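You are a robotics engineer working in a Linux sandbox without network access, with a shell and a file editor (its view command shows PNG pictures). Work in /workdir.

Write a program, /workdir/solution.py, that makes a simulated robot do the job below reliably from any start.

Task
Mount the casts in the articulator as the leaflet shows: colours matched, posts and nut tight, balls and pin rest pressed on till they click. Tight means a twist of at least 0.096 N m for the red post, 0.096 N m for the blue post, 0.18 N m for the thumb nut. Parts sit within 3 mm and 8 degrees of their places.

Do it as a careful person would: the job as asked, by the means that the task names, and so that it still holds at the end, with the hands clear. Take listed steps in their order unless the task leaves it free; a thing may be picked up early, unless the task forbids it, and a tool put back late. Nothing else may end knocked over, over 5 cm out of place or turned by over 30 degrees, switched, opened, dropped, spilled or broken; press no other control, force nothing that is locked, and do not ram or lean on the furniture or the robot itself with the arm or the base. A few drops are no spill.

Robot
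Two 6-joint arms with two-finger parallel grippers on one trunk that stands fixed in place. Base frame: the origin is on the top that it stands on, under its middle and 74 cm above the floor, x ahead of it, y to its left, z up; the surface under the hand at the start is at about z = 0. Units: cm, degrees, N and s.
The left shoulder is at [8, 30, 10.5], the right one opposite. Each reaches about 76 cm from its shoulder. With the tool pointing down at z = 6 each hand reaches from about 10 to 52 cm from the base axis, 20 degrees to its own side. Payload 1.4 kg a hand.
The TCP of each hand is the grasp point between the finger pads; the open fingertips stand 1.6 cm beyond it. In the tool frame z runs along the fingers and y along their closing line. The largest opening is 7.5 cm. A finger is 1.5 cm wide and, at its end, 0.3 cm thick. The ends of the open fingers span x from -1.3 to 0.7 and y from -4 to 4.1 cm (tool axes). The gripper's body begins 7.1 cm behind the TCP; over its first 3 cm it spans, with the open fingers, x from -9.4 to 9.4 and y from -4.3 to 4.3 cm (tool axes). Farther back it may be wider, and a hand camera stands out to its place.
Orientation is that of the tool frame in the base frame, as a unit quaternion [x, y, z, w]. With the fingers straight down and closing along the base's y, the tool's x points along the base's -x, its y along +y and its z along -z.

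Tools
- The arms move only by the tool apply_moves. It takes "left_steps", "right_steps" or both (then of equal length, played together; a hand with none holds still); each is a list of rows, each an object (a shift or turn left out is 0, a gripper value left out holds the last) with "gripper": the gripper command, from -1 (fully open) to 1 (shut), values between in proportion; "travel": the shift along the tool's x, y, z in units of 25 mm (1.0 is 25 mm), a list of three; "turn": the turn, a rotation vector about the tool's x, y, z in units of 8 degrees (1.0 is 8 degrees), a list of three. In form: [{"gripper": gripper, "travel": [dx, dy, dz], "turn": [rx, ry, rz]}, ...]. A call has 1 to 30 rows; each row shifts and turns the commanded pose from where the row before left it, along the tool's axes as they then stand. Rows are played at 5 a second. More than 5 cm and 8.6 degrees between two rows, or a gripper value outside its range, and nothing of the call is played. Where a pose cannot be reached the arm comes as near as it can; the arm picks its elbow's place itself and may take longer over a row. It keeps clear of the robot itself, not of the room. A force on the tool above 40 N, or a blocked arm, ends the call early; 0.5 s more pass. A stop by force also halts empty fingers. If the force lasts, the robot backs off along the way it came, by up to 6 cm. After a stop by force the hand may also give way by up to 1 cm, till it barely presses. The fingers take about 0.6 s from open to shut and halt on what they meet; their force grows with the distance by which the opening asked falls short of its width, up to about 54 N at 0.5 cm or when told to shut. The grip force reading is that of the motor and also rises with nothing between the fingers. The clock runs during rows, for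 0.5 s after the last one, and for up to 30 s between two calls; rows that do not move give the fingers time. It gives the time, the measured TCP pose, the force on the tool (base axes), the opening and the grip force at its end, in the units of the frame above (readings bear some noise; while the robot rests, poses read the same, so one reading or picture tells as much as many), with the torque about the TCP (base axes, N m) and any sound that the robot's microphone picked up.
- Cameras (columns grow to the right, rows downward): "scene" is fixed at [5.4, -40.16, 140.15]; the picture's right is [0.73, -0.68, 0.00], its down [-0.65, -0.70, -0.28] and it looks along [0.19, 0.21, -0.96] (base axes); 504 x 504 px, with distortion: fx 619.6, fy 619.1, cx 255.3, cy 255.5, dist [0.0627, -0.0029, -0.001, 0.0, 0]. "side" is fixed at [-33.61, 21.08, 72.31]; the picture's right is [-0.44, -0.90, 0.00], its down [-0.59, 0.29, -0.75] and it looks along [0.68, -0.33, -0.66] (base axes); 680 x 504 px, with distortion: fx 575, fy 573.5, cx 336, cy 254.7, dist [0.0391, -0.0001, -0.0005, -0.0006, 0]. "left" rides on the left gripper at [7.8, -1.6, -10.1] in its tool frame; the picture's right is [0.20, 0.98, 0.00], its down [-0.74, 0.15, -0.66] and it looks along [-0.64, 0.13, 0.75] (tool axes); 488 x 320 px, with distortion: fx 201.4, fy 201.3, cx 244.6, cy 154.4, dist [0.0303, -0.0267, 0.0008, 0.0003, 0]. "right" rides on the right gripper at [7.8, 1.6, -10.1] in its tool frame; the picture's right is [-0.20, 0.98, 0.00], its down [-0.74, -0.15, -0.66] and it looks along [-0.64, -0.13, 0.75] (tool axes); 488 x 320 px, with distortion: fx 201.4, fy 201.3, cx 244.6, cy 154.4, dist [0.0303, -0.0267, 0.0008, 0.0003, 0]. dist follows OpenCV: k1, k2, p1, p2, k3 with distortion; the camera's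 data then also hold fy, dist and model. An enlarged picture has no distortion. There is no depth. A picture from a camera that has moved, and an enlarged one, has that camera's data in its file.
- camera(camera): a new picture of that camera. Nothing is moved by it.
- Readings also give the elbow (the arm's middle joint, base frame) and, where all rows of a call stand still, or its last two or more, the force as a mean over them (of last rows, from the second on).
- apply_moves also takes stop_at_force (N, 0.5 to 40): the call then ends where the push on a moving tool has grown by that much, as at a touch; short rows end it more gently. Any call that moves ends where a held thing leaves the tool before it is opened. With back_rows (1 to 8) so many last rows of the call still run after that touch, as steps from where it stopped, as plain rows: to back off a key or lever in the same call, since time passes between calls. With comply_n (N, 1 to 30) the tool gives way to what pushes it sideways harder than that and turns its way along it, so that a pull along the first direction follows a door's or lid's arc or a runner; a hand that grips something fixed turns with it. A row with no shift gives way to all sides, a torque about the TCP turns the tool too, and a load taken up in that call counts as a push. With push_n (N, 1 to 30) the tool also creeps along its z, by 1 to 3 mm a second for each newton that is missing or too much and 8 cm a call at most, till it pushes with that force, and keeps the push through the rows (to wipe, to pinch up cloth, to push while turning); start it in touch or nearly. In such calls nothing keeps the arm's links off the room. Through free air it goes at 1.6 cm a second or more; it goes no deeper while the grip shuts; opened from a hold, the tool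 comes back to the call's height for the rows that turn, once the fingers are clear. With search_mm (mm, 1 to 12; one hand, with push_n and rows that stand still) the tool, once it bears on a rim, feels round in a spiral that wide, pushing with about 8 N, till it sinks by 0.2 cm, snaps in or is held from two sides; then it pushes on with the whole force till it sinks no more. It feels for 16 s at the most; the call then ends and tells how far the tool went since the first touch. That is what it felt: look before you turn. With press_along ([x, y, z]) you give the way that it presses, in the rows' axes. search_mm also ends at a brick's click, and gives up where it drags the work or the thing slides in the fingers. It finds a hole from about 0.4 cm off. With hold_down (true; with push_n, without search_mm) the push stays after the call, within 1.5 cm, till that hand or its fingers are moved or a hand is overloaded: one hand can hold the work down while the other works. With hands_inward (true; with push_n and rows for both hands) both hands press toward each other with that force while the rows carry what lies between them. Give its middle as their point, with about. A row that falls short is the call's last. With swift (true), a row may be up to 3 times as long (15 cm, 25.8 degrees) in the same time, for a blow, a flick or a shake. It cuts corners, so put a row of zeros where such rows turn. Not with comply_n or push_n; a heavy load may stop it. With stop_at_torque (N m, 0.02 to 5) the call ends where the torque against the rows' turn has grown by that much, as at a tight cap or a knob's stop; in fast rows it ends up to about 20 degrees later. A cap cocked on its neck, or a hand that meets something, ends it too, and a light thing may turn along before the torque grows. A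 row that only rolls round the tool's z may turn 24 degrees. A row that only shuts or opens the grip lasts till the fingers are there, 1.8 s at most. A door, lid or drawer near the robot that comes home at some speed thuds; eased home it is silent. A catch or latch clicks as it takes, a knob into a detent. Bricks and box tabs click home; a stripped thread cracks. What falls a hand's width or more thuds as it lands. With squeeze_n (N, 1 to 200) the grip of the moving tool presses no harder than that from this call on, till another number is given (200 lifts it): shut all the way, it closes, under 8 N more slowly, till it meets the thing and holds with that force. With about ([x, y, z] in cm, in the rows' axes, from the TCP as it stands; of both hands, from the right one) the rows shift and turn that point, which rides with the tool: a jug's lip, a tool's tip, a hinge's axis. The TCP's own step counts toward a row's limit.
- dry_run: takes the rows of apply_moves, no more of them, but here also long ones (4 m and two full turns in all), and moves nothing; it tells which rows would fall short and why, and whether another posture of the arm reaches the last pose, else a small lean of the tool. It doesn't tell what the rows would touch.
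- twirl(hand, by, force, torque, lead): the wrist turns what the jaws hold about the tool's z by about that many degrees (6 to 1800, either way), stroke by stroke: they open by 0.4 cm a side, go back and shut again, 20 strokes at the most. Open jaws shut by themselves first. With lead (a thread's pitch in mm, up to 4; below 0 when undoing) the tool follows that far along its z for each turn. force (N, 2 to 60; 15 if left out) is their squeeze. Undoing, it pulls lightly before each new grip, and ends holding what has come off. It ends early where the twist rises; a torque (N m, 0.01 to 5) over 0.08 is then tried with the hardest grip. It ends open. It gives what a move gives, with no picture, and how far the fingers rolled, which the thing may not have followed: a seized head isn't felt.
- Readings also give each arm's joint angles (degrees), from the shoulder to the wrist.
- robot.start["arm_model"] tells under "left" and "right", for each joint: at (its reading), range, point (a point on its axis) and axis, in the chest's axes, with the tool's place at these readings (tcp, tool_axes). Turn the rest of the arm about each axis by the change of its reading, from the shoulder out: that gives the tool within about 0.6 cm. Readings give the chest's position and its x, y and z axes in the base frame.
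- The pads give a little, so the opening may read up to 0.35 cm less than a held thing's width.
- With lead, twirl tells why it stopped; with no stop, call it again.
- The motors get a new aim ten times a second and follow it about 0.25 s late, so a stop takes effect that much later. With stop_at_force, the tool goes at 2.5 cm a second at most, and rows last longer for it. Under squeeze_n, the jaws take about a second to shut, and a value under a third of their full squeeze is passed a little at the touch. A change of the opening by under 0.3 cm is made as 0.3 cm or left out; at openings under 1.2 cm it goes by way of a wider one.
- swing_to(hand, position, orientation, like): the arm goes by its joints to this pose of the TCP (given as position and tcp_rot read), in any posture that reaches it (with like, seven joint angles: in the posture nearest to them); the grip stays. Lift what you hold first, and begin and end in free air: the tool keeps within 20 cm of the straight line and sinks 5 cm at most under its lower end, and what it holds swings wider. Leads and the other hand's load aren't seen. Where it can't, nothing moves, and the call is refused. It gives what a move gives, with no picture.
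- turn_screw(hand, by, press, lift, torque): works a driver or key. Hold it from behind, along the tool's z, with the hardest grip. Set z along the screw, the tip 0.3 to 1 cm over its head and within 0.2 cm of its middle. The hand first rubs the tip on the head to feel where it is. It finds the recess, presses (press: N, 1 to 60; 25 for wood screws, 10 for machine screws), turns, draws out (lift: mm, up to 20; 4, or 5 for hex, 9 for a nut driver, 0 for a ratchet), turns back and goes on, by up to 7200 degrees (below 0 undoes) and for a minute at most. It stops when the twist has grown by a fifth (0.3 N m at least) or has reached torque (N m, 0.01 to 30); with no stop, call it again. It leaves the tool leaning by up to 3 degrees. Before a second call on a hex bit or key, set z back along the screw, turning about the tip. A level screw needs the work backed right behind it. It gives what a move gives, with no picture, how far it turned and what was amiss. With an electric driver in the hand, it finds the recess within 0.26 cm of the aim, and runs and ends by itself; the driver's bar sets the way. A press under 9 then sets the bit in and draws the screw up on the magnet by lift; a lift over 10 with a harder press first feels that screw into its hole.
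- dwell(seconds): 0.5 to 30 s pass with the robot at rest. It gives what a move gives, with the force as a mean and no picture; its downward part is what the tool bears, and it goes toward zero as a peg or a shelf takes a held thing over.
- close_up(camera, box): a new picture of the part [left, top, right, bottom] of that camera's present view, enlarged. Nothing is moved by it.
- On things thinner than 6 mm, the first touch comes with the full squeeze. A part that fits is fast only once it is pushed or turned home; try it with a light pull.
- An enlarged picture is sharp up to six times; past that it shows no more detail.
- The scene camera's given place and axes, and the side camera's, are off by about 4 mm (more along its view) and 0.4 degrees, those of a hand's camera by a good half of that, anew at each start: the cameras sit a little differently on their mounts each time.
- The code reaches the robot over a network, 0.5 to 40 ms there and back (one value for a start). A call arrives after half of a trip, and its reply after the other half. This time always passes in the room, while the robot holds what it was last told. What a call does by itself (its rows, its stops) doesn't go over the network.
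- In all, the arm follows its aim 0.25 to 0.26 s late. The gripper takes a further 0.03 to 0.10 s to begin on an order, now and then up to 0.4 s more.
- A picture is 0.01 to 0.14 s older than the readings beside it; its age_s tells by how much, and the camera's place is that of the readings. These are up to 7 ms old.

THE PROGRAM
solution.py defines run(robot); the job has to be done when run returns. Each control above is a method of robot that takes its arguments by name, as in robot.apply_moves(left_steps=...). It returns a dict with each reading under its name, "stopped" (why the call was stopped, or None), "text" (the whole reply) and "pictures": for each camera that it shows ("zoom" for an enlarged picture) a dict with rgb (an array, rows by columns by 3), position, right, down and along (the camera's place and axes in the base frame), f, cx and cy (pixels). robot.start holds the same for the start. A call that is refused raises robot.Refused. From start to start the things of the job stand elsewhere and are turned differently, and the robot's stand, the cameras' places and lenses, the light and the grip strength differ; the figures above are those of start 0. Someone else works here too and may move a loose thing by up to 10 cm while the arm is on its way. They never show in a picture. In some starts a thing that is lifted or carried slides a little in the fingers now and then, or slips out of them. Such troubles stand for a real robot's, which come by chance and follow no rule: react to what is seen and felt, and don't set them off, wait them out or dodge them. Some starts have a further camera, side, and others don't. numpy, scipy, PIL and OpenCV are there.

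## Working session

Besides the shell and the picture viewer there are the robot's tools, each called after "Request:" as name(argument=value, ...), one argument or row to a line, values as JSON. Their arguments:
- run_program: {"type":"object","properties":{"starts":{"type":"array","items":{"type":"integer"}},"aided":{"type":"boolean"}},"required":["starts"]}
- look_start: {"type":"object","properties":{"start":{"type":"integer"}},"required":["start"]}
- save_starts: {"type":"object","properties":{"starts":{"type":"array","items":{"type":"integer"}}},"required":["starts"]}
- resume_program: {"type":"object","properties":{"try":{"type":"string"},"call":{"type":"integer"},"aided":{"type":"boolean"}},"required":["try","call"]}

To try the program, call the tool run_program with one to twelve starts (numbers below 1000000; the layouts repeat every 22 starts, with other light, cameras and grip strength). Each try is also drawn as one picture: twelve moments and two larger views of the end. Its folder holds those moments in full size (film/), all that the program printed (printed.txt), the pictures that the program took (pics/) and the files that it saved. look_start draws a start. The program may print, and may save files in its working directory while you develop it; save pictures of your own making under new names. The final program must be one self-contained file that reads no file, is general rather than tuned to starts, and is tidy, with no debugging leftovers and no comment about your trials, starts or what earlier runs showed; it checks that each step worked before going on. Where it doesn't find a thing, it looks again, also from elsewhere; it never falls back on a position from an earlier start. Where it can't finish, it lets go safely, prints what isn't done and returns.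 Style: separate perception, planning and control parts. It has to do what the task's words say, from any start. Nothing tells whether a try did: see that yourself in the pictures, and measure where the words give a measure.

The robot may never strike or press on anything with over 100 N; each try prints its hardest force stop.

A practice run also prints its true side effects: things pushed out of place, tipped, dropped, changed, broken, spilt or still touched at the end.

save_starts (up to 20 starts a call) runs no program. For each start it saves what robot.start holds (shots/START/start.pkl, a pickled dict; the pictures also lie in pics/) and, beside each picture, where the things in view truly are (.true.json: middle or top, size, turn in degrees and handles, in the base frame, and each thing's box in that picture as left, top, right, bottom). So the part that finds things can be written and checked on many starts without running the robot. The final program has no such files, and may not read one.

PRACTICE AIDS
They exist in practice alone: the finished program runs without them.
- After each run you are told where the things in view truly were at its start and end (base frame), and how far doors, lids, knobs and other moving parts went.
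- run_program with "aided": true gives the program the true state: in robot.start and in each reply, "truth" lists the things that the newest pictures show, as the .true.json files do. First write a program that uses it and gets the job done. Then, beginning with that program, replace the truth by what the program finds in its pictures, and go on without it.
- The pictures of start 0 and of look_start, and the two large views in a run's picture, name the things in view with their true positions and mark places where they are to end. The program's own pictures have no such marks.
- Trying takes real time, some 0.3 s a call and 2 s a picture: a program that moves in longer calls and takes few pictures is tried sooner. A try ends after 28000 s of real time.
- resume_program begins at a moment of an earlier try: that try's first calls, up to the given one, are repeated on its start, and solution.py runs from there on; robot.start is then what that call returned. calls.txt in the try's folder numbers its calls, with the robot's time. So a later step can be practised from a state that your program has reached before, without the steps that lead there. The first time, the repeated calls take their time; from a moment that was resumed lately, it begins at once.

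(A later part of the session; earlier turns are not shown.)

```bash
cd /workdir && cat src/c_xfinder.py
```

```text
# ======================================================================================
# Perception: finding things on the table
# ======================================================================================

# Logarithms of red over green, of blue over green and of brightness, each against the table's: means, deviations.
COLOURS = {
    "table": ((0, 0.01, -0.1), (0.045, 0.055, 0.45)),
    "white": ((-0.135, 0.14, 0.68), (0.05, 0.055, 0.42)),
    "grey": ((-0.13, 0.145, 0.35), (0.06, 0.06, 0.48)),
    "black": ((-0.11, 0.14, -0.52), (0.07, 0.08, 0.42)),
    "slate": ((-0.3, 0.28, 0.1), (0.08, 0.08, 0.4)),
    "red": ((0.66, 0.1, -0.15), (0.27, 0.08, 0.4)),
    "pink": ((0.69, 0.21, 0.02), (0.16, 0.06, 0.35)),
    "orange": ((0.38, -0.43, 0.07), (0.1, 0.16, 0.35)),
    "yellow": ((-0.04, -0.22, 0.3), (0.045, 0.08, 0.35)),
    "green": ((-0.75, -0.26, -0.08), (0.22, 0.1, 0.35)),
    "blue": ((-0.5, 0.58, -0.06), (0.22, 0.18, 0.4)),
}
DRAB = np.isin(list(COLOURS), ("white", "grey", "black", "slate"))
WORKSPACE = np.array([(-12.0, -66.0), (92.0, 70.0)])
TABLE_MIDDLE = np.array([(8.0, -22.0), (44.0, 32.0)])
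GLANCES = np.vstack([Z, unit(level(circle(0.55)[::5], 1))])


def shades(rgb):
    logs = np.log(rgb + 6)
    return np.stack([logs[..., 0] - logs[..., 1], logs[..., 2] - logs[..., 1], logs.mean(-1)], -1)


def commonest_shade(samples, start):
    """The middle of the crowd of shades whose hue is near that of start."""
    for width in (0.1, 0.06):
        start = np.average(samples, 0, np.exp(-(norm((samples - start)[:, :2]) / width) ** 2) + 1e-9)
    return start


@dataclass
class Probes:
    """Points in and around a thing that show the same colour from most directions above it."""
    points: np.ndarray
    colours: np.ndarray
    weights: np.ndarray
    size: float

    def core(self):
        """The indices of the innermost probes of each of the thing's own colours."""
        order = np.argsort(norm(self.points[:, :2]))
        return np.concatenate([order[self.colours[order] == k][:2] for k in np.unique(self.colours) if k])


def make_probes(parts, blur):
    """Probes for shapes at poses (shape, pose) that stand together on the table, for a picture with this blur (cm)."""
    corners = np.vstack([carry(T, shape.corners) for shape, T in parts])
    size = norm(corners[:, :2]).max()
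    random, border = np.random.default_rng(0), 0.9 + 0.1 * size
    inner = np.vstack([carry(T, random.dirichlet(np.full(len(s.corners), 2 / len(s.corners)), 150) @ s.corners)
                       for shape, T in parts for s in shape.solids]
                      + [carry(T, level(random.dirichlet(np.ones(len(m.outline)), 20) @ m.outline, m.z))
                         for shape, T in parts for m in shape.marks])
    edges = np.vstack([carry(T, shape.points) for shape, T in parts])
    edges = random.choice(edges[edges[:, 2] < 12], 400)
    around = edges + level(circle(border), 0)[random.integers(ROUND, size=len(edges))] * random.uniform(0.5, 1, (len(edges), 1))
    points, seen = np.vstack([inner, around]), []
    for glance, aside in zip(np.vstack([GLANCES] * 2), level(circle(blur + 0.02 * size), 0)[::2]):
        eye = 150 * glance
        ends = points + aside
        ends = eye + (ends - eye) * eye[2] / (eye[2] - ends[:, 2:])
        shares, colours = zip(*(shape.colours_seen(point(inverse(T), eye), carry(inverse(T), ends)) for shape, T in parts))
        seen.append(np.where(np.isfinite(shares).any(0), np.array(colours)[np.argmin(shares, 0), np.arange(len(ends))], "table"))
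    chosen, colours, weights = [], [], []
    for k, colour in enumerate(COLOURS):
        steady = (np.array(seen) == colour).mean(0)
        fine = np.flatnonzero(steady > 0.8)
        picks = spread_evenly(points[fine], size + (26 if colour == "table" else 14), 2 * blur + 0.04 * size)
        chosen += fine[picks].tolist()
        colours += [k] * len(picks)
        weights += [max(len(picks), 1) ** -0.6] * len(picks)
    return Probes(points[chosen], np.array(colours), np.array(weights) / sum(weights), size)


def spread_evenly(points, count, apart):
    """The indices of up to so many points that lie as far apart as can be."""
    picks, away = [], np.full(len(points), np.inf)
    while len(picks) < count and away.max(initial=0) > apart:
        picks.append(int(away.argmax()))
        away = np.minimum(away, norm(points - points[picks[-1]]))
    return picks


class View:
    """A picture as maps of how well each colour fits, with the robot's arms left blank."""
    BLANK = 0.4

    def __init__(self, picture, where, arms, table=None):
        self.picture, self.back = picture, inverse(where)
        self.covered, core = (np.any([self._silhouette(*arm, size) for arm in arms], 0) for size in (1.2, 0.6))
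        shade = shades(cv2.GaussianBlur(picture.rgb, (0, 0), 0.6))
        if table is None:
            spots = level(grid_of(TABLE_MIDDLE, 1.0), 0)
            spots = spots[self.shows(spots)]
            samples = shade[self._pixels(spots)[:2]] if len(spots) > 100 else shade[::3, ::3].reshape(-1, 3)
            self.table = commonest_shade(samples, np.median(samples, 0))
        else:
            self.table = commonest_shade(shade[::3, ::3].reshape(-1, 3), table)
        shade = (shade - self.table).astype(np.float32)
        likely = np.array([(1 + (((shade - np.float32(mean)) / np.float32(deviation)) ** 2).sum(-1) / 6) ** -4.5
                           for mean, deviation in COLOURS.values()])
        self.maps = likely / (0.8 * likely.max(0) + 0.2 * likely + 0.004)
        self.drab = self.maps[~DRAB].max(0) < 0.5
        patches = cv2.connectedComponents((self.covered & self.drab).astype(np.uint8), connectivity=4)[1]
        self.maps[:, np.isin(patches, np.unique(patches[core & self.drab]))] = self.BLANK

    def _patch(self, corners, margin=0.0):
        """The pixels that a convex body with these corners in the camera's frame covers, with a margin in cm."""
        mask = np.zeros(self.picture.rgb.shape[:2], np.uint8)
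        if corners[:, 2].min() > 1:
            pixels = self.picture.project(corners[:, None] + level(circle(margin)[::3], 0)).reshape(-1, 2)
            cv2.fillConvexPoly(mask, cv2.convexHull(pixels.round().astype(np.int32)), 1)
        return mask > 0

    def _silhouette(self, shape, T, size):
        """The pixels that a part of the robot covers, with its balls at this share of their size."""
        if not isinstance(shape, Blob):
            return np.any([self._patch(carry(T, solid.corners)) for solid in shape.solids], 0)
        mask, centres = np.zeros(self.picture.rgb.shape[:2], np.uint8), carry(T, shape.balls[:, :3])
        for pixel, depth, radius in zip(self.picture.project(centres), centres[:, 2], size * shape.balls[:, 3]):
            if depth > 2 * radius:
                cv2.circle(mask, pixel.astype(int).tolist(), int(self.picture.focal * radius / depth), 1, -1)
        return mask > 0

    def hide(self, name, T):
        """Make background of a thing that is at the pose T in the room; what lies on it in another colour stays."""
        shape, T = SHAPES[name], self.back @ T
        pieces = [(s.corners, s.colour) for s in shape.solids] + [(level(m.outline, m.z), m.colour) for m in shape.marks]
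        for corners, colour in pieces:
            self.covered |= self._patch(carry(T, corners))
            patch = self._patch(carry(T, corners), 0.3)
            own = (self.maps[list(COLOURS).index(colour)][patch] > 0.2) | self.drab[patch] | (name in SCENERY)
            patch[patch] = own
            self.maps[:, patch] = self.BLANK
            self.maps[0, patch] = 0.8

    def _pixels(self, points):
        seen = carry(self.back.astype(np.float32), points.astype(np.float32))
        pixels = self.picture.project(seen)
        columns, rows = np.moveaxis(np.round(pixels).clip(0, self.picture.size - 1).astype(int), -1, 0)
        return rows, columns, self.picture.inside(pixels, 0) & (seen[..., 2] > 2)

    def fitness(self, points, colours):
        """How well these colours fit at points of the room."""
        rows, columns, inside = self._pixels(points)
        return np.where(inside, self.maps[colours, rows, columns], self.BLANK)

    def score(self, probes, spots, yaw):
        """How well a thing fits at each spot (x, y) with this yaw."""
        return self.fitness(level(spots, 0)[:, None] + probes.points @ rot(yaw * Z).T, probes.colours) @ probes.weights

    def by_colour(self, probes, row):
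        """How well each of a thing's own colours fits where a row (score, x, y, yaw) puts it, and all of them."""
        fitness, own = self.fitness(carry(flat_pose(*row[1:]), probes.points), probes.colours), probes.colours > 0
        each = [fitness[probes.colours == k].mean() for k in np.unique(probes.colours[own])]
        return np.array(each), np.average(fitness[own], weights=probes.weights[own])

    def shows(self, points):
        """Whether points of the room are sure to be in plain view."""
        rows, columns, inside = self._pixels(points)
        return inside & ~self.covered[rows, columns]

    def suspects(self, probes, spots, yaws):
        """How well a thing fits at the likelier of these spots: rows of score, x, y and yaw, the best first."""
        places, core = level(spots, 0)[:, None], probes.core()
        places = places[self.fitness(places + probes.points[core] * Z, probes.colours[core]).max(1) > self.BLANK - 0.02]
        if len(places) > 1500:
            places = places[(self.fitness(places + level(circle(probes.size + 2)[::4], 0), 0) > 0.6).sum(1) > 1]
        rows, own = [], probes.weights * (probes.colours > 0)
        for yaw in yaws:
            fitness = self.fitness(places + probes.points @ rot(yaw * Z).T, probes.colours)
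            seen = fitness @ own > 0.52 * own.sum()
            rows.append(np.c_[fitness[seen] @ probes.weights, places[seen, 0, :2], np.full(seen.sum(), yaw)])
        rows = np.vstack(rows)
        return rows[np.argsort(-rows[:, 0])[:20000]]


class Area:
    """A convex part of the ground plan."""

    def __init__(self, points):
        hull = ConvexHull(points[:, :2])
        self.corners, self.sides = level(hull.points[hull.vertices], 0), hull.equations

    def depth(self, points):
        """How far points lie inside."""
        return -(points[..., :2] @ self.sides[:, :2].T + self.sides[:, 2]).max(-1)


def bare_table(view):
    """The spots at which a view shows wide stretches of table."""
    spots = level(grid_of([(-90, -90), (90, 90)], 1.0), 0).reshape(180, 180, 3)
    bare = cv2.erode((view.fitness(spots, 0) > 0.7).astype(np.uint8), np.ones((3, 3)))
    patches = cv2.connectedComponents(bare, connectivity=4)[1]
    return spots[(np.bincount(patches.ravel())[patches] > 150) & (bare > 0)]


def grid_of(bounds, step):
    return np.stack(np.meshgrid(*(np.arange(low, high, step) for low, high in np.transpose(bounds))), -1).reshape(-1, 2)


def distinct(rows, count, apart, turned_by=np.inf):
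    """The first few rows (score, x, y, yaw) that differ by a distance or a turn."""
    out = []
    while len(rows) and len(out) < count:
        out.append(rows[0])
        rows = rows[(norm(rows[:, 1:3] - rows[0, 1:3]) > apart) | (np.abs(wrap(rows[:, 3] - rows[0, 3])) > turned_by)]
    return out


class Finder:
    """Searches whole pictures for things by their colours, and makes sure of each by its edges in a closer view."""
    SPOTS = level(grid_of(WORKSPACE, 2.0), 0)

    def __init__(self, belief, eyes):
        self.belief, self.eyes, self.promise = belief, eyes, np.ones(len(self.SPOTS))
        self.table = Area(np.array([np.zeros(3)] + [hand.chain.foot for hand in belief.hands.values()]))
        for name in SHAPES:
            belief.lose(name)
        for name, T in IN_BOARD.items():
            belief.put(name, "board", T, spread((0.1, 0.1, 0.05), (0.7, 0.7, 0)))

    def family(self, name):
        """A thing and what rides on it."""
        return [name] + [n for n in SHAPES if self.belief.frames[n].parent == name]

    def probes(self, name, stance, blur):
        return make_probes([(SHAPES[n], stance @ self.belief.relative(n, name)[0]) for n in self.family(name)], blur)

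    def view(self, picture, camera, sought, table=None):
        """A view in which all things but those sought are hidden; a whole picture needs no shade of the table."""
        view = View(picture, self.belief.pose(f"{camera} camera"), self.eyes.arms_in(camera), table)
        if camera == "scene" and table is None:
            self.table = Area(np.vstack([self.table.corners, bare_table(view)]))
        for name in self.belief.known(SHAPES):
            if not any(name in self.family(one) for one in sought):
                view.hide(name, self.belief.pose(name))
        return view

    def around(self, spots, width):
        """Weights for all spots that fall off with the distance from each of these."""
        return np.exp(-(norm((self.SPOTS - spots[..., None, :])[..., :2]) / width) ** 2)

    def lose(self, name):
        """Give up a thing's place; the search for it will begin around there."""
        if self.belief.known([name]):
            self.promise = 1 + 50 * self.around(self.belief.pose(name)[:3, 3], 10)
        self.belief.lose(name)

    def next_spot(self):
        """The spot on the table around which a look promises the most."""
        spots = self.SPOTS[self.table.depth(self.SPOTS) > -4]
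        spots = spots[(spots[:, :2] % 4 == 0).all(1)] if len(spots) > 100 else spots
        spot = spots[(self.around(spots, 7) @ (self.promise * (self.table.depth(self.SPOTS) > -8))).argmax()]
        self.promise *= 1 - 0.9 * self.around(spot, 9)
        return spot

    def search(self, camera, names, bounds=WORKSPACE):
        """Look for things in all that a camera sees of the ground within bounds; returns those that stay lost."""
        overview = self.view(self.eyes.whole_picture(camera), camera, names)
        near = norm(self.SPOTS - inverse(overview.back)[:3, 3]) < (np.inf if camera == "scene" else 45)
        self.promise[overview.shows(self.SPOTS) & near] *= 0.6
        for name in sorted(names, key=lambda n: -SHAPES[n].radius):
            suspects = []
            for stance in stances(name):
                probes = self.probes(name, stance, 0.3)
                spots = grid_of(bounds, 0.35 + 0.06 * probes.size)
                rows = overview.suspects(probes, spots[self.table.depth(spots) > -12], yaws_for(probes.size, 1.0))
                suspects += [(row, stance) for row in distinct(plausible(name, rows), 3, probes.size) if row[0] > 0.6]
            suspects.sort(key=lambda suspect: -suspect[0][0])
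            if any(self.confirm(camera, name, stance, row, overview.table) for row, stance in suspects[:5]):
                overview.back = inverse(self.belief.pose(f"{camera} camera"))
                for n in self.family(name):
                    overview.hide(n, self.belief.pose(n))
            else:
                self.belief.lose(name)
                for row, _ in suspects[:1 * (camera == "scene" and name not in SCENERY)]:
                    self.promise += 50 * (row[0] - 0.6) * self.around(level(row[None, 1:3], 0)[0], 3)
        return [name for name in names if not self.belief.known([name])]

    def heights_under(self, name):
        """How high other things stand under a thing's corners."""
        ends = carry(self.belief.pose(name), np.vstack([SHAPES[name].corners, SHAPES[name].centre])) * (1, 1, 0)
        eye, shares = ends[-1] + 100 * Z, np.ones(len(ends))
        for other in set(self.belief.known(SHAPES)) - {*self.family(name), *SCENERY}:
            back = inverse(self.belief.pose(other))
            if self.belief.root(other) is None and norm(point(back, ends[-1])) < 25:
                shares = np.minimum(shares, SHAPES[other].colours_seen(point(back, eye), carry(back, ends))[0])
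        return 100 * (1 - shares)

    def suppose(self, camera, name, stance, row):
        """Believe a thing to rest where a row (score, x, y, yaw) from a camera's picture says, maybe on another."""
        size, frame, T = SHAPES[name].radius, f"{camera} camera", flat_pose(*row[1:]) @ stance
        self.belief.put(name, None, T, spread(0.5, 2) if name in SCENERY else spread(0.01, 0.1))
        heights = self.heights_under(name)
        if name in SEATS and 0.5 < heights.max() < 2.5:
            eye = self.belief.pose(frame)[:3, 3]
            lift = (eye - T[:3, 3]) / eye[2] * heights[heights > 0.1].mean() * min(2 * (heights > 0.1).mean(), 1)
            self.belief.put(name, None, shifted(T, lift), spread(0.4, 6))
        self.belief.stir(name, 10, np.clip(16 / size, 5, 12) * (name not in ROUND_PARTS or lies(stance)))
        T = self.belief.relative(name, frame)[0]
        sight = unit(inverse(T)[:3, 3])
        across = (np.eye(3) - np.outer(sight, sight)) / (0.15 + 0.05 * size) ** 2
        self.belief.absorb([(name, frame, T, block_diag(across, np.zeros((3, 3))), np.zeros(6))])

    def confirm(self, camera, name, stance, row, table):
        """Take a closer look at a suspect; where it is the thing, the belief learns its place."""
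        family, probes = self.family(name), self.probes(name, stance, 0.06)
        self.suppose(camera, name, stance, row)
        picture = self.eyes.picture(camera, np.vstack([carry(self.belief.pose(n), SHAPES[n].corners) for n in family]), 3.0)
        view, reach = self.view(picture, camera, [name], table), 1 + 0.1 * probes.size
        rows = view.suspects(probes, grid_of([row[1:3] - reach, row[1:3] + reach], reach / 10), yaws_for(probes.size, 0.2))
        rows, tried = plausible(name, rows), []
        for row in distinct(rows, 1 if name in ROUND_PARTS and not lies(stance) else 5, np.inf, 25 * DEG):
            each, own = view.by_colour(probes, row)
            if row[0] > max(rows[0, 0] - 0.1, 0.66) and own > 0.62 and ("plate" not in name or each.min() > 0.45):
                self.suppose(camera, name, stance, row)
                fits = self.eyes.fit(picture, camera, family)
                match = np.average([fits[n].match for n in family], weights=[fits[n].length + 1e-6 for n in family])
                if fits[name].good and match > max(0.45, 1.35 - row[0]) or "ball" in name and row[0] > 0.78:
                    tried.append((match + row[0], row, fits))
                if match > 0.7:
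                    break
        if tried:
            _, row, fits = max(tried, key=lambda t: t[0])
            self.suppose(camera, name, stance, row)
            self.eyes.absorb(camera, fits, name)
        return bool(tried)

    def gone(self, names):
        """Those of the things that the scene camera should see in their places, but doesn't."""
        view = self.view(self.eyes.whole_picture("scene"), "scene", names)
        missing = []
        for name in names:
            T = self.belief.pose(name)
            middle = point(T, SHAPES[name].centre) * (1, 1, 0)
            probes = self.probes(name, shifted(T, -middle), 0.3)
            spots = middle[:2] + grid_of([(-0.6, -0.6), (0.7, 0.7)], 0.3)
            each, _ = view.by_colour(probes, np.r_[0, spots[view.score(probes, spots, 0).argmax()], 0])
            bare = view.fitness(middle + probes.points[probes.colours > 0], 0).mean()
            if view.shows(middle + probes.points).mean() > 0.8 and each.max() < 0.55 and bare > 0.3:
                if not self.eyes.look("scene", [name])[name].good:
                    missing.append(name)
        return missing


def plausible(name, rows):
    """The rows (score, x, y, yaw) that may be true: the leaflet faces the robot."""
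    return rows[np.sin(np.arctan2(rows[:, 2], rows[:, 1]) - rows[:, 3]) > 0.3] if name == "leaflet" else rows


def yaws_for(size, step):
    """Yaws between which the far end of a thing of this size moves by about a step."""
    return np.linspace(0, 2 * np.pi, int(np.clip(2 * np.pi * size / step, 16, 90)), endpoint=False)
```

```bash
cd /workdir && cat src/b_things.py src/e_room.py; cat dev/tr.py
```

```text
def key_block(z, colour):
    return prism(mirrored((0.85, -0.9), (1.35, 0.9)), z, z + 0.6, colour, top=0.12)


def base_shape():
    plates = [prism(outline, 0.3, 1.5, "grey", 0.1, 0.1)
              for outline in (rectangle(-7.4, 7.4, 4.1, 7.5, 0.8), rectangle(-3.2, 3.2, -8.8, 4.4, 1.2))]
    studs = [prism(circle(0.3, x, 5.8), 1.5, 2.7, "grey", 0.08) for x in (-5.5, 5.5)]
    discs = [Mark(circle(1.3, x, 5.8), 1.5, colour) for x, colour in ((-5.5, "red"), (5.5, "blue"))]
    return Shape(plates + studs + [key_block(1.5, "grey"), prism(circle(0.5, 0, -6.8), 1.5, 2.2, "grey", 0.12)], discs)


def post_shape(colour):
    return Shape([prism(circle(0.9), 0, 6.75, colour), prism(circle(0.44), 6.75, 8.8, "grey", 0.12)])


def ball_shape(colour):
    return Shape([prism(circle(0.89), 0.03, 1.3, colour)], [Mark(circle(0.57), 0.03, colour, -1)], (1.88 * Z, 0.7))


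def plate_shape(colour, top):
    return Shape([prism(circle(2.8), 0, 0.97, colour), top], [Mark(mirrored((0, -2.52), (0.42, -1.79)), 1.0, "white")])


def upper_arm_shape():
    sockets = [prism(rectangle(x, x + 2.57, 4.5, 7.07, 0.25), 0, 1.58, "black") for x in (-6.8, 4.23)]
    bars = [prism(rectangle(-1.19, 1.19, -5.77, 4.6), 0.36, 1.18, "grey"),
            prism(rectangle(-4.23, 4.23, 4.6, 6.96), 0.36, 1.18, "grey")]
    holes = [Mark(circle(0.35), 1.18, "black"), Mark(circle(0.34, 0, -6.8), 1.58, "black")]
    return Shape(sockets + bars + [prism(circle(1.08, 0, -6.8), 0, 1.58, "grey")], holes)


CAST = mirrored((1.27, -2.8), (2.64, -1.19), (3.33, 1.77), (2.635, 2.79))
TEETH = mirrored((0.8, -2.0), (2.0, -1.2), (2.7, 0.2), (3.05, 1.7), (2.8, 2.2))
BITE = mirrored((0, -2.74), (1.45, -2.37), (2.7, -1.14), (3.3, 1.05), (3.04, 1.55), (0, 2.35))
SHAPES = {
    "base": base_shape(),
    "board": Shape([prism(rectangle(-7.5, 7.5, -2.4, 2.4), 0, 0.8, "white"), prism(circle(1.1, 5.2), 0.8, 4.2, "white")],
                   [Mark(circle(0.46, 5.2), 4.2, "grey")]),
    "red post": post_shape("red"),
    "blue post": post_shape("blue"),
    "beam": Shape([prism(rectangle(-6.82, 6.82, -1.1, 1.1, 0.52), 0, 0.95, "grey")],
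                  [Mark(circle(0.51, x), 0.97, "black") for x in (-5.5, 5.5)]),
    "red ball": ball_shape("red"),
    "blue ball": ball_shape("blue"),
    "green plate": plate_shape("green", key_block(0.99, "green")),
    "pin rest": Shape([prism(circle(1.5), 0, 1.12, "white")], [Mark(circle(0.5), 1.2, "grey")]),
    "lower cast": Shape([prism(inset(CAST, 0.08), 0, 1.2, "white"), prism(CAST, 1.2, 2.28, "yellow"),
                         prism(TEETH, 2.27, 3.75, "yellow", drawn=False)]),
    "wax bite": Shape([prism(BITE, 0, 0.97, "pink")], [Mark(inset(BITE, 0.24), 0.97, "pink")]),
    "upper cast": Shape([prism(TEETH, -0.05, 1.31, "slate", drawn=False), prism(CAST, 1.3, 2.6, "slate"),
                         prism(inset(CAST, 0.03), 2.6, 3.68, "white"), key_block(3.69, "white")]),
    "orange plate": plate_shape("orange", prism(circle(0.29), 0.97, 3.0, "grey", 0.08)),
    "upper arm": upper_arm_shape(),
    "incisal pin": Shape([prism(circle(0.3), 0, 10.0, "grey"), prism(circle(0.71), 10.0, 11.58, "grey")]),
    "thumb nut": Shape([prism(circle(1.38), 0.55, 1.56, "black"), prism(circle(0.8), 0, 0.55, "black", drawn=False)],
                       [Mark(circle(0.42), 1.62, "black")]),
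    "leaflet": Shape([prism(rectangle(-21, 21, 0, 30.3), -0.4, 0, "grey")]),
    "wax box": Shape([prism(rectangle(-9, 9, -4.5, 4.5), 0, 4, "red")], [Mark(rectangle(-9, 9, -4.5, -0.6), 4, "white")]),
    "putty tub": Shape([prism(circle(4.5), 0, 1.3, "white"), prism(circle(4.5), 1.3, 5.8, "blue", 0.4),
                        prism(circle(4.1), 5.8, 7.5, "blue")]),
}
SCENERY = ("leaflet", "wax box", "putty tub")
IN_BOARD = {"red post": pose((-5.2, 0, 0.8)), "blue post": pose((0, 0, 0.8)), "incisal pin": pose((5.2, 0, 1.2))}
ROUND_PARTS = {"red post", "blue post", "red ball", "blue ball", "pin rest", "incisal pin", "thumb nut", "putty tub"}


def lies(T):
    return abs(T[2, 2]) < 0.45


def lying_pose(name, x, y, yaw, nod=0):
    """A round part on its side, with its middle over (x, y) and its top towards yaw, dipped by nod degrees."""
    shape = SHAPES[name]
    T = pose((x, y, 0), rot(yaw * Z) @ rot((nod + (87.6 if name == "incisal pin" else 90)) * DEG * Y)) @ pose(-shape.centre)
    return shifted(T, -carry(T, shape.corners)[:, 2].min() * Z)


def stances(name):
    """The ways in which a thing may rest on the table, with its middle over the origin."""
    upright = pose(rotation=rot(60 * DEG * X * (name == "leaflet")))
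    upright = shifted(upright, -point(upright, SHAPES[name].centre) * (1, 1, 0))
    lying = lying_pose(name, 0, 0, 0)
    if "ball" in name:
        return [lying, lying_pose(name, 0, 0, 0, 17), upright]
    return [lying] if name == "incisal pin" else [lying, upright] if "post" in name else [upright]


def fingertips(opening):
    """The ends of the fingers, as their hand's camera sees them."""
    def solid(side, *rings, drawn=True):
        return Solid(np.array([level(rectangle(back, front, *sorted(side * (opening / 2 + np.array(across)))), z)
                               for z, back, front, across in rings]), "black", drawn)

    tip = (-1.0, -2.46, 0.67, (0, 0.63)), (0.14, -1.7, 0.52, (0, 0.39)), (1.46, -0.5, 0.57, (0, 0.26))
    root = [(z, -3.5, 0.7, (-0.1, 1.2)) for z in (-3.0, -0.9)]
    return Shape([solid(side, *rings, drawn=rings is tip) for side in (1, -1) for rings in (tip, root)])


def hand_shape(opening, margin=0.2):
    """The fingers and the hand's body, a little enlarged: they hide what is behind them."""
    def finger(side):
        rings = [level(rectangle(left - margin, 0.55 + margin,
                                 *sorted((side * (opening / 2 - margin / 2), side * (opening / 2 + thick + margin)))), z)
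                 for z, left, thick in ((-4.7, -9.4, 2.4), (1.6 + margin, -1.0, 0.3))]
        return Solid(np.array(rings), "black", drawn=False)

    return Shape([finger(1), finger(-1), prism(rectangle(-9.4, 1, -6.5, 6.5), -8, -4.5, "black")])
def _finger_balls():
    """Balls (x, y outward from the pad, z, radius) that fill one finger, in tool axes."""
    balls = []
    for z, left, thick in ((1.42, -0.7, 0.3), (1.0, -1.1, 0.42), (0.5, -1.55, 0.56), (0.0, -2.0, 0.7),
                           (-0.7, -2.7, 0.95), (-1.5, -3.7, 1.25), (-2.4, -5.2, 1.7), (-3.4, -7.0, 2.2),
                           (-4.7, -9.4, 2.4)):
        r = thick / 2
        count = int(min(5, np.ceil((0.55 - left) / (2.2 * r)) + 1))
        balls += [(x, r, z, r) for x in np.linspace(left + r, 0.55 - r, count)]
    return np.array(balls)


FINGER_BALLS = _finger_balls()
LINK_BALLS = 16


def hand_balls(opening, camera_side):
    """Balls (x, y, z, radius) that fill the hand with its camera, in tool axes."""
    fingers = [(FINGER_BALLS + (0, opening / 2, 0, 0)) * (1, side, 1, 1) for side in (1, -1)]
    body = [(x, y, -6.7, 1.5) for x in (-8.0, -5.6, -3.2, -0.7) for y in (-3.0, -1.0, 1.0, 3.0)]
    body += [(-4.56, 0, z, 3.4) for z in (-10.0, -13.0, -16.0)] + [(-8.0, 0, -9.7, 2.2)]
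    body += [(x, camera_side * (x + 2) / 6.5, -11.7, 0.9) for x in (0.0, 2.0, 4.0, 6.0)]
    body += [(8.6, camera_side * 1.75, -11.0, 2.4)]
    return np.vstack(fingers + [body])


@functools.cache
def link_balls(chain):
    """Balls that fill the arm's links at the rest posture: (link, balls) pairs."""
    _, shoulder, elbow, pitch, yaw, _ = chain.points
    upward = unit(np.cross(pitch - elbow, chain.axes[1]))
    knee = elbow + 4.5 * upward + 4 * unit(pitch - elbow)

    def row(a, b, count, radius):
        return np.c_[np.linspace(a, b, count), np.full(count, radius)]

    return [(1, row(shoulder + 0.3 * (elbow - shoulder), elbow, 5, 4.6)),
            (2, row(knee, pitch, 7, 4.3)),
            (3, np.vstack([row((pitch + yaw) / 2, yaw, 2, 4.6), [(*yaw - 2 * chain.axes[4], 4.3)]])),
            (4, row(chain.wrist, chain.wrist, 1, 3.8))]


def placed_balls(T, balls):
    centres = carry(T, balls[..., :3])
    return np.concatenate([centres, np.broadcast_to(balls[..., 3:], centres.shape[:-1] + (1,))], -1)


def arm_balls(hand, side, joints, opening, load=None):
    """Balls that fill an arm, its hand and its load (balls in tool axes), for one or many postures."""
    links = hand.footing @ np.array(hand.chain.links(joints + hand.joint_errors(hand.joints)))
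    tool = links[5] @ hand.chain.tool
    balls = [placed_balls(links[k], b) for k, b in link_balls(hand.chain)]
    balls.append(placed_balls(tool, hand_balls(opening, 1 if side == "right" else -1)))
    return np.concatenate(balls + ([] if load is None else [placed_balls(tool, load)]), -2)


class Room:
    """The table top and upright boxes with rounded corners that an arm has to keep clear of."""

    def __init__(self, boxes):
        poses, self.halves, self.rounding = (np.array(column, np.float32) for column in zip(*boxes))
        self.frames, self.centres = inverse(poses).astype(np.float32), poses[:, :3, 3]
        self.sizes = norm(self.halves)

    def clearance(self, balls, table=0.0, most=5.0):
        """The least free space, up to most, around each set of balls (n x m x 4)."""
        centres, radii = balls[..., :3].astype(np.float32), balls[..., 3].astype(np.float32)
        least = np.minimum((centres[..., 2] - radii).min(-1) + table, most)
        low, high = (centres - radii[..., None]).min(1), (centres + radii[..., None]).max(1)
        away = norm(np.maximum(np.maximum(low[:, None] - self.centres, self.centres - high[:, None]), 0))
        for k, near in enumerate((away - self.sizes < most).T):
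            if not near.any():
                continue
            over = np.abs(centres[near] @ self.frames[k, :3, :3].T + self.frames[k, :3, 3]) - self.halves[k]
            dx, dy = over[..., 0] + self.rounding[k], over[..., 1] + self.rounding[k]
            flat = np.hypot(np.maximum(dx, 0), np.maximum(dy, 0)) + np.minimum(np.maximum(dx, dy), 0)
            flat -= self.rounding[k]
            tall = over[..., 2]
            distance = np.hypot(np.maximum(flat, 0), np.maximum(tall, 0)) + np.minimum(np.maximum(flat, tall), 0)
            least[near] = np.minimum(least[near], (distance - radii[near]).min(-1))
        return least


class Guard:
    """Tells how far postures stay from those in which the robot halts an arm near its own body, or it has touched."""
    FINGER = np.array([(0.1, 0, 0.6, 0.6), (0.1, 0.8, -2.9, 0.8), (-3.5, -0.5, -3.6, 2.2),
                       (-0.2, 1.6, -6.2, 1.2), (-4.4, 0.8, -6.8, 1.9), (-8, 1.2, -6.2, 1.5)])
    HAND = np.array([(8.6, 1.9, -11.3, 1.3), (7.1, 1.9, -10.3, 1.4), (-7.3, 1.8, -7.3, 2.2), (-7.3, -1.8, -7.3, 2.2),
                     (-4.6, 0, -9.5, 3.7), (-4.6, 0, -14.5, 3), (-4.6, 0, -17.5, 3)])

    def __init__(self, chain, side):
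        self.chain, self.hand = chain, self.HAND * (1, 1 if side == "right" else -1, 1, 1)
        feet = [(pose(chain.foot * (1, side, 1)), (1.7, 8.8, 4.4), 0.1) for side in (1, -1)]
        self.fixed = Room(feet + [(pose(), (1.9, 1.9, 7.2), 1.9), (MAST_POSE @ pose(40 * Z), (0.1, 0.1, 40), 0.1)])
        _, shoulder, elbow, pitch, yaw, _ = chain.points
        self.shoulder = np.array([(*shoulder, 5.0), (*chain.foot[:2], shoulder[2], 4.8)])
        self.upper = np.c_[shoulder + np.outer((0.15, 0.3, 0.45, 0.6), elbow - shoulder), (4.9, 3.9, 4.1, 3.0)]
        self.wrist = np.array([(*pitch, 4.3), (*yaw, 3.7)])
        self.halts, self.touches = [], []

    def note_halt(self, joints, opening):
        """Take in that the robot halted the arm in this posture."""
        free = self.clearance(joints[None], opening)[0]
        if free < 2:
            self.halts.append((joints, free + 0.3))

    def clearance(self, joints, opening):
        links = self.chain.links(joints)
        fingers = [(self.FINGER + (0, opening / 2, 0, 0)) * (1, side, 1, 1) for side in (1, -1)]
        hand = placed_balls(links[5] @ self.chain.tool, np.vstack([self.hand, *fingers]))
        arm = np.hstack([placed_balls(links[0], self.shoulder), placed_balls(links[1], self.upper)])[:, None]
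        apart = norm(hand[:, :, None, :3] - arm[..., :3]) - hand[:, :, None, 3] - arm[..., 3]
        fixed = self.fixed.clearance(np.hstack([hand, placed_balls(links[3], self.wrist)]), np.inf, 8.0) - 2.5
        errors = [np.maximum(error - 0.12 * norm((joints - at) * JOINT_WEIGHTS), 0) for at, error in self.halts]
        touches = [norm((joints - at) * JOINT_WEIGHTS) - 3 for at in self.touches]
        return np.min([np.minimum(apart.min((1, 2)), fixed) - sum(errors), *touches], 0)


JOINT_WEIGHTS = np.array([40.0, 40.0, 35.0, 25.0, 20.0, 14.0])


def joint_way(a, b, step=1.5):
    count = int(np.ceil(norm((b - a) * JOINT_WEIGHTS) / step)) + 1
    return np.linspace(a, b, max(count, 2))


def find_route(start, goal, clearance, draw, margin):
    """Postures that lead from start to goal and keep a margin, except close to their ends."""
    ends = np.array([start, goal])
    at_ends = np.minimum(clearance(ends) - 0.15, margin)

    def free(a, b):
        way = joint_way(a, b)
        away = norm((way[:, None] - ends) * JOINT_WEIGHTS)
        needed = np.minimum((at_ends + 0.1 * away).min(1), margin)
        return all((clearance(way[s]) >= needed[s]).all() for s in (np.s_[len(way) // 2 % 4::4], np.s_[:]))

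    if free(start, goal):
        return [start, goal]
    random = np.random.default_rng(0)
    trees = [([start], [None]), ([goal], [None])]

    def grow(tree, aim, longest):
        nodes, parents = tree
        distances = norm((np.array(nodes) - aim) * JOINT_WEIGHTS)
        k = int(distances.argmin())
        new = nodes[k] + (aim - nodes[k]) * min(1, longest / (distances[k] + 1e-9))
        if not free(nodes[k], new):
            return None
        nodes.append(new)
        parents.append(k)
        return new

    def branch(tree):
        k, out = len(tree[0]) - 1, []
        while k is not None:
            out.append(tree[0][k])
            k = tree[1][k]
        return out

    for turn, aim in enumerate(draw(random)):
        new = grow(trees[turn % 2], aim, random.uniform(6, 30))
        if new is not None and grow(trees[1 - turn % 2], new, np.inf) is not None:
            route = branch(trees[0])[::-1] + branch(trees[1])[1:]
            break
    else:
        return None
    for _ in range(2):
        dense = [route[0]] + [q for a, b in zip(route, route[1:]) for q in joint_way(a, b, 8)[1:]]
        route, k = [dense[0]], 0
        while k < len(dense) - 1:
            k = next((j for j in range(len(dense) - 1, k + 1, -1) if free(dense[k], dense[j])), k + 1)
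            route.append(dense[k])
        route = route[::-1]
    return route
import traceback
DEPTH=[0]
def brief(v):
    if isinstance(v,(Arm,)): return v.side
    if isinstance(v,Step): return v.name
    if isinstance(v,Grip): return 'grip(tilt %.0f%s)'%(np.arccos(-v.pose[2,2].clip(-1,1))/DEG*np.sign(v.pose[2,0]+1e-9),' skew %.0f'%(v.skew/DEG) if v.skew else '')
    if isinstance(v,Leg): return f'leg({v.side} {brief(v.grip)} {v.goal[:3,3]} c{v.cost:.1f} {"last" if v.last else "relay"})'
    if isinstance(v,(float,np.floating)): return '%.2f'%v
    if isinstance(v,(list,tuple)): return '['+', '.join(map(brief,v))+']'
    if isinstance(v,(str,int,bool,Trouble)) or v is None: return str(v)
    return '.'
def traced(cls,name,after=None,quiet=False):
    f=getattr(cls,name)
    def g(self,*a,**k):
        if not quiet: log('|'*DEPTH[0]+name,*map(brief,a))
        DEPTH[0]+=1
        try: r=f(self,*a,**k)
        except Trouble as e:
            if not hasattr(e,'told'): e.told=1; log('|'*DEPTH[0]+'TROUBLE in',name,':',e,'@',[x.name for x in traceback.extract_tb(e.__traceback__) if x.name!='g'])
            raise
        finally: DEPTH[0]-=1
        if after:
            try: after(self,r,*a,**k)
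            except KeyError: pass
        return r
    setattr(cls,name,g)
def seat_err(J,name):
    t=Spy.truth[name]; B=truth_pose('base'); B[2,3]=0; s=[s for s in STEPS if s.name==name][0]
    c=point(inverse(B),t['centre']); T=J.belief.relative(name,'base')[0]
    log(f"   = {name}: true xy {c[:2]-s.seat[:2]-SHAPES[name].centre[:2]} z {t['foot_top_z']} yaw {wrap((t['yaw']-Spy.truth['base']['yaw'])*DEG)/DEG:.0f} tilt {t['tilt']} | belief {T[:3,3]-s.seat} yaw {yaw_of(T)/DEG:.1f} tilt {np.arccos(min(1,T[2,2]))/DEG:.1f}")
def _glide(arm,r,T,*a,**k):
    if k.get('learn')==False: log('   glide: miss',arm.pose[:3,3]-T[:3,3],'F',arm.force,*[(Spy.truth[n]['foot_top_z'][0],Spy.truth[n]['tilt']) for n in SHAPES if n in Spy.truth and arm.belief.root(n)==arm.side])
traced(Arm,'glide',_glide,True)
traced(Arm,'fingers',lambda arm,r,*a,**k:log('   fingers',arm.opening,r[arm.side+'_gripper_force'],k),True)
traced(Planner,'next_leg',lambda s,r,*a:log('   plan',brief(r),s.parking[0]/DEG),True); traced(Planner,'sweep',lambda s,r,*a:log('   sweep',brief(r)),True)
traced(Bench,'place',lambda J,r,step:step.name=='thumb nut' and log('PLACED nut'),True)
traced(Bench,'calibrate',lambda J,r,arm:log('   cal',arm.hand.values[:3],arm.hand.values[3:11]/DEG,'mount',J.belief.frames[arm.side+' camera'].pose[:3,3]))
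traced(Bench,'reach_for',lambda J,r,arm,name,grip,lift:errs(J,name),True)
traced(Bench,'take',lambda J,r,arm,step,grip:log('   in hand',step_of(J.belief.frames[step.name].pose@grip.pose)/U6))
traced(Bench,'line_up',lambda J,r,arm,name,onto,goal,h:seat_err(J,name),True)
traced(Bench,'lower',lambda J,r,arm,step,goal:seat_err(J,step.name))
traced(Bench,'set_down',lambda J,r,arm,name,T:errs(J,name)); traced(Bench,'leave',lambda J,r,name,leg:errs(J,name),True)
traced(Bench,'sink',lambda J,r,arm,step,g,aside:log('   sank to %.2f'%r,aside,*([Spy.truth[step.name]['foot_top_z'][0],Spy.truth[step.name]['tilt']] if step.name in Spy.truth else [])),True)
traced(Bench,'astray',lambda J,r,step:log('   astray %.2f %.2f %.1f'%(r[0],r[1],r[2]/DEG)),True)
def _tyaw(): return '%.0f'%(wrap((Spy.truth['upper cast']['yaw']-Spy.truth['base']['yaw'])*DEG)/DEG)
traced(Screwing,'stroke',lambda S,r,a,b,sq=200,push=0:log(f'   stroke {(b-a)/DEG:.0f} sq {sq} push {push} Tz {r:.3f} togo {S.to_go/TURN:.2f}',Spy.truth.get(S.name,{}).get('foot_top_z'),*([_tyaw()] if S.name=='thumb nut' else [])),True)
traced(StackScrewing,'stack_yaw',lambda S,r:log('   stack yaw %.1f true'%(r/DEG),_tyaw()),True)
traced(StackScrewing,'off_centre',lambda S,r:[log('   off centre',S.belief.pose('base')[:3,:3].T@r)]+[seat_err(S.bench,n) for n in ('upper arm','orange plate')],True)
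traced(Bench,'press',lambda J,r,step:seat_err(J,step.name)); traced(Arm,'bear_down',lambda arm,r,T,at,f:log('   bear',f,point(arm.pose,at)-point(T,at),arm.force),True); traced(Screwing,'run',lambda S,r:seat_err(S.bench,S.name))
traced(Bench,'slide_base',lambda J,r,leg:errs(J,'base')); traced(Bench,'find'); traced(Bench,'sight',None,True); traced(Bench,'check_seated',None,True)
traced(Finder,'search',lambda s,r,camera,names,*_:log('   search',camera,len(names),'lost',r),True)
traced(Finder,'gone',lambda s,r,names:r and log('   gone',r),True)
traced(Eyes,'see_fingers',lambda s,r,side:log('   fingers seen m%.2f'%r.match,s.belief.frames[side+' camera'].pose[:3,3]),True); traced(Bench,'inspect'); traced(Guard,'note_halt',lambda s,r,*a:log('   halts',[h[1] for h in s.halts]),True)
traced(Bench,'look_down_on',lambda J,r,spot,d:log('   look down on',spot,r),True); traced(Arm,'back_out'); traced(Job,'recover'); traced(Job,'attempt',None,True)
def look_at(J,tag):
    p=J.eyes.picture('scene',carry(J.belief.pose('base'),np.array([[-8,-9,0],[8,9,14],[8,-9,0],[-8,9,14.]])),1); cv2.imwrite(f'scene_{tag}.png',p.rgb[:,:,::-1].astype(np.uint8))
def _done(job,r,step):
    checkpoint(job,STEPS.index(step)+1); log('DONE',step.name,'cpu %.0f'%time.process_time(),time.strftime('%H:%M')); seat_err(job.bench,step.name)
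traced(Job,'do',_done); traced(Job,'survey',lambda job,r:checkpoint(job,0))
def _sur(b,r,name,*a):
    if r>SURPRISING: log('     surprise',name,'%.0f'%r)
traced(Belief,'surprise',_sur,True)
_run=run
def run(robot):
    try: _run(Spy(robot)); log('END')
    except Exception: log('CRASH',traceback.format_exc()); raise
def go_on(robot,path,upto=99):
    job=restore(Spy(robot),path)
    try:
        for step in STEPS[len(job.done):upto]: job.do(step)
    except Trouble as e: log('STOPPED',e)
    except Exception: log('CRASH',traceback.format_exc()); raise
    job.withdraw(); log('END')
```

```bash
cd /workdir && cat dev/lg.sh dev/sm.sh; N=60 W=170 dev/sm.sh 045 | grep -A45 start176 | head -70
```

```text
#!/bin/bash
# lg.sh run [from pattern] [to pattern]: short log ; V=1 for glides, V=2 also looks
f=$(ls -d /workdir/runs/$1*|head -1)/log.txt
case ${V:-0} in 0) x="     look \|CHECKP\|glide:\|bear \|fingers \||take\||lower\|surprise\|trace";; 1) x="     look \|CHECKP";; *) x=CHECKP;; esac
sed -n "/${2:-.}/,/${3:-NOTHING}/p" $f | grep -v "$x" | cut -c1-${W:-150}
#!/bin/bash
# sm.sh RUN : troubles, pecks and time per start
for d in /workdir/runs/$1_start*; do echo "== $(basename $d) $(grep DONE $d/log.txt | tail -1 | cut -c1-60)"; awk '/\|lower /{n=0} /sank to/{n++} /DONE/{if(n>2) printf "   pecks %s %s: %d\n",$4,$5,n; n=0}' $d/log.txt; grep -E "TROUBLE|CRASH|gone|heard.*(thud|crack)" $d/log.txt | cut -c1-${W:-170} | head -${N:-8}; done
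== 045_start176 [243 406s] DONE beam cpu 54 00:31
[304 473s] |||TROUBLE in take : the fingers missed the blue ball @ ['take']
[321 490s] |||||TROUBLE in glide : the left arm was stopped in row 3 (left hand): the force on the tool passed its limit at 44 N (the readings are from after the stop); t
[343 508s] |||||TROUBLE in glide : the left arm was stopped in row 1 (left hand): the force on the tool passed its limit at 41 N (the readings are from after the stop); t
[363 522s] |||||TROUBLE in glide : the left arm was stopped in row 2 (left hand): the force on the tool passed its limit at 43 N (the readings are from after the stop); t
[376 534s] |||||TROUBLE in glide : the left arm was stopped in row 3 (left hand): the force on the tool passed its limit at 47 N (the readings are from after the stop); t
[406 562s] |||TROUBLE in take : the fingers missed the blue ball @ ['take']
[416 573s] |||||TROUBLE in sight : the blue ball lies otherwise than was thought @ ['sight']
== 045_start177 [933 1191s] DONE thumb nut cpu 187 00:54
   pecks blue ball: 6
[287 437s] |||||TROUBLE in sight : the blue ball lies otherwise than was thought @ ['sight']
[298 451s] |||||TROUBLE in glide : the left arm touched something @ ['glide', 'command', 'call']
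[300 453s] |||TROUBLE in fingers : the left arm touched something @ ['fingers', 'call']
== 045_start179 [281 424s] DONE beam cpu 53 00:31
[288 433s] |||||TROUBLE in glide : the left arm does not reach there @ ['glide', '_postures']
[339 492s] ||||TROUBLE in glide : a part slipped out of the left hand @ ['glide', 'command', 'call']
[566 669s] ||||TROUBLE in lower : the blue ball does not go on @ ['lower']
[740 775s] ||||TROUBLE in lower : the blue ball does not go on @ ['lower']
[872 854s] ||||TROUBLE in lower : the blue ball does not go on @ ['lower']
[1041 956s] ||||TROUBLE in lower : the blue ball does not go on @ ['lower']
[1197 1049s] ||||TROUBLE in lower : the blue ball does not go on @ ['lower']
== 045_start180 [328 490s] DONE blue ball cpu 73 00:33
[26 45s] |||TROUBLE in calibrate : the base is not where it was @ ['calibrate']
[343 509s] |||||TROUBLE in glide : the right arm does not reach there @ ['glide', '_postures']
[348 513s] |||||TROUBLE in glide : the right arm does not reach there @ ['glide', '_postures']
[353 517s] |||||TROUBLE in glide : the right arm does not reach there @ ['glide', '_postures']
[358 521s] |||||TROUBLE in glide : the right arm does not reach there @ ['glide', '_postures']
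[363 525s] |||||TROUBLE in glide : the right arm does not reach there @ ['glide', '_postures']
[368 529s] |||||TROUBLE in glide : the right arm does not reach there @ ['glide', '_postures']
[373 535s] |||||TROUBLE in glide : the right arm does not reach there @ ['glide', '_postures']
== 045_start181 [1423 1571s] DONE thumb nut cpu 304 01:08
[298 468s] |||||TROUBLE in sight : the red ball lies otherwise than was thought @ ['sight']
[491 595s] ||||TROUBLE in lower : the red ball does not go on @ ['lower']
[628 677s] ||||TROUBLE in lower : the red ball does not go on @ ['lower']
[872 894s] ||||TROUBLE in lower : the pin rest does not go on @ ['lower']
[935 950s] ||||||TROUBLE in glide : the left arm came too near to the robot @ ['glide', 'command', 'call']
[1056 1090s] ||||TROUBLE in lower : a part slipped out of the left hand @ ['lower', 'go_over', 'go', 'travel', 'command', 'call']
[1096 1129s] ||||TROUBLE in check_seated : the wax bite does not sit right @ ['check_seated']
== 045_start187 [1104 1398s] DONE thumb nut cpu 265 01:02
   pecks blue ball: 5
   pecks wax bite: 5
[665 826s] ||||TROUBLE in lower : the wax bite does not go on @ ['lower']
[818 970s] ||||TROUBLE in lower : a part slipped out of the left hand @ ['lower', 'go_over', 'go', 'travel', 'command', 'call']
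[905 1056s] ||||TROUBLE in reach_for : the right arm was stopped in row 10 (right hand): the arm was blocked (arm near the robot's body); the commanded pose is now the me
[913 1067s] ||||TROUBLE in reach_for : the right arm came too near to the robot @ ['reach_for', 'go_over', 'go', 'travel', 'command', 'call']
[921 1076s] |||||TROUBLE in glide : the right arm came too near to the robot @ ['glide', 'command', 'call']
```

```bash
cd /workdir && V=2 W=190 dev/lg.sh 045_start176 "^.243 " "^.32[0-9] " | head -90
```

```text
[243 406s]     look r base m0.70 l153 d0.10 | beam m0.79 l55 d0.08 | red post m0.60 l7 d0.05 | blue post m0.67 l12 d0.07
[243 406s]    astray 0.04 0.01 0.3
[243 406s] DONE beam cpu 54 00:31
[243 406s]    = beam: true xy [-0.06  0.06] z [8.3, 9.3] yaw 1 tilt 0 | belief [0.03 0.01 0.  ] yaw 0.1 tilt 0.2
[243 406s] do blue ball
[244 406s]    plan leg(left grip(tilt 90) [33.71  6.    0.89] c0.9 relay) -14.999999999999998
[245 412s] ||take left blue ball grip(tilt 90)
[247 415s]      surprise blue ball as left sees it 134
[247 415s]      surprise blue ball as left sees it 118
[247 415s]      surprise blue ball as left sees it 89
[247 415s]      surprise blue ball as left sees it 56
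[247 415s]      surprise blue ball as left sees it 29
[247 415s]     look l blue ball m0.65 l14 d1.12
[249 418s]     look l blue ball m0.74 l9 d0.04
[251 419s]     look l blue ball m0.71 l9 d0.18
[253 420s]     look l blue ball m0.87 l9 d0.15
[255 421s]   truth blue ball [12.9, 23.7, 0.9] yaw 106.0 tilt 90 [0.0, 1.8] belief [12.66 23.42  1.11] yaw 107.0 tilt 89.8
[256 422s]    fingers 2.5 31.8 {'squeeze_n': 35}
[258 423s]     look l blue ball m0.74 l6 d0.07
[258 423s]    in hand [-0.16 -0.02 -0.16  1.2  -0.46  0.96]
[258 423s] |||set_down left blue ball .
[260 428s]     look l blue ball m0.81 l5 d0.06
[263 431s]    glide: miss [-0.   -0.02  0.3 ] F [ 0.8 -0.2  4.3] (-0.3, 89)
[264 432s]    glide: miss [0.01 0.01 0.61] F [-0.6 -1.   4.9] (-0.3, 89)
[264 432s]   truth blue ball [35.2, 6.1, 0.9] yaw 92.0 tilt 89 [-0.3, 2.2] belief [35.05  5.92  0.93] yaw -30.1 tilt 89.8
[265 433s]    fingers 3.91 0.1 {}
[267 434s]     look l blue ball m0.76 l9 d0.05
[267 434s]   truth blue ball [35.1, 6.1, 0.9] yaw 90.0 tilt 90 [-0.3, 2.1] belief [34.98  5.91  0.89] yaw -29.7 tilt 90.0
[267 434s]    plan leg(left grip(tilt -100) [35.   31.71  0.89] c2.8 relay) -14.999999999999998
[267 434s] ||take left blue ball grip(tilt -100)
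[269 439s]     look l blue ball m0.85 l12 d0.17
[271 442s]     look l blue ball m0.79 l14 d0.20
[273 442s]     look l blue ball m0.67 l14 d0.09
[275 444s]     look l blue ball m0.75 l14 d0.07
[275 444s]   truth blue ball [35.1, 6.1, 0.9] yaw 90.0 tilt 90 [-0.3, 2.1] belief [34.99  5.91  0.89] yaw -29.6 tilt 90.0
[276 445s]    fingers 1.75 32.2 {'squeeze_n': 35}
[278 446s]     look l blue ball m0.75 l9 d0.15
[278 446s]    in hand [-0.16 -0.03 -0.08  0.19 -0.74  0.4 ]
[278 446s] |||set_down left blue ball .
[280 450s]     look l blue ball m0.77 l9 d0.22
[282 452s]    glide: miss [ 0.02 -0.12  0.25] F [1.  0.  3.9] (-0.3, 91)
[283 453s]    glide: miss [ 0.01 -0.11  0.58] F [ 1.3 -0.7  7.7] (-0.3, 91)
[283 453s]   truth blue ball [35.1, 32.9, 0.9] yaw 178.0 tilt 91 [-0.3, 2.1] belief [34.99 32.83  0.92] yaw 59.8 tilt 90.3
[284 454s]    fingers 3.13 0.2 {}
[286 455s]     look l blue ball m0.79 l14 d0.23
[286 455s]   truth blue ball [34.9, 32.9, 0.9] yaw 180.0 tilt 90 [-0.3, 2.1] belief [34.73 32.8   0.89] yaw 59.9 tilt 90.0
[286 455s]    plan leg(left grip(tilt -70) [ 19.7  -14.55   9.3 ] c4.5 last) -14.999999999999998
[286 455s] ||take left blue ball grip(tilt -70)
[288 458s]     look l blue ball m0.73 l7 d0.10
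[290 461s]     look l blue ball m0.76 l14 d0.09
[292 462s]     look l blue ball m0.77 l14 d0.11
[298 467s]     look l blue ball m0.78 l13 d0.21
[303 472s]   truth blue ball [34.9, 32.9, 0.9] yaw 180.0 tilt 90 [-0.3, 2.1] belief [34.74 32.77  0.89] yaw 59.6 tilt 90.0
[304 473s]    fingers 0.86 31.8 {'squeeze_n': 35}
[304 473s] |||TROUBLE in take : the fingers missed the blue ball @ ['take']
[304 473s] |recover blue ball the fingers missed the blue ball
[305 474s]    astray 48.41 -8.38 90.0
[306 475s]    fingers 2.23 0.0 {}
[308 476s]    plan leg(left grip(tilt -60) [ 19.71 -14.53   9.3 ] c4.5 last) -14.999999999999998
[308 476s] ||take left blue ball grip(tilt -60)
[310 479s]      surprise blue ball as left sees it 512
[310 479s]      surprise blue ball as left sees it 347
[310 479s]      surprise blue ball as left sees it 204
[310 479s]      surprise blue ball as left sees it 106
[310 479s]      surprise blue ball as left sees it 51
[310 479s]      surprise blue ball as left sees it 24
[310 479s]     look l blue ball m0.85 l10 d2.28
[312 482s]      surprise blue ball as left sees it 40
[312 482s]      surprise blue ball as left sees it 37
[312 482s]      surprise blue ball as left sees it 31
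[312 482s]      surprise blue ball as left sees it 22
[312 482s]     look l blue ball m0.76 l6 d1.14
[314 483s]     look l blue ball m0.75 l6 d0.47
[320 488s]     look l blue ball m0.73 l8 d0.24
```

```bash
cd /workdir && python3 dev/view.py 045_start176 248-303 5 && python3 -c "
from PIL import Image; print(Image.open('/workdir/pics/m1.png').size)"
```

```text
(2000, 1052)
```

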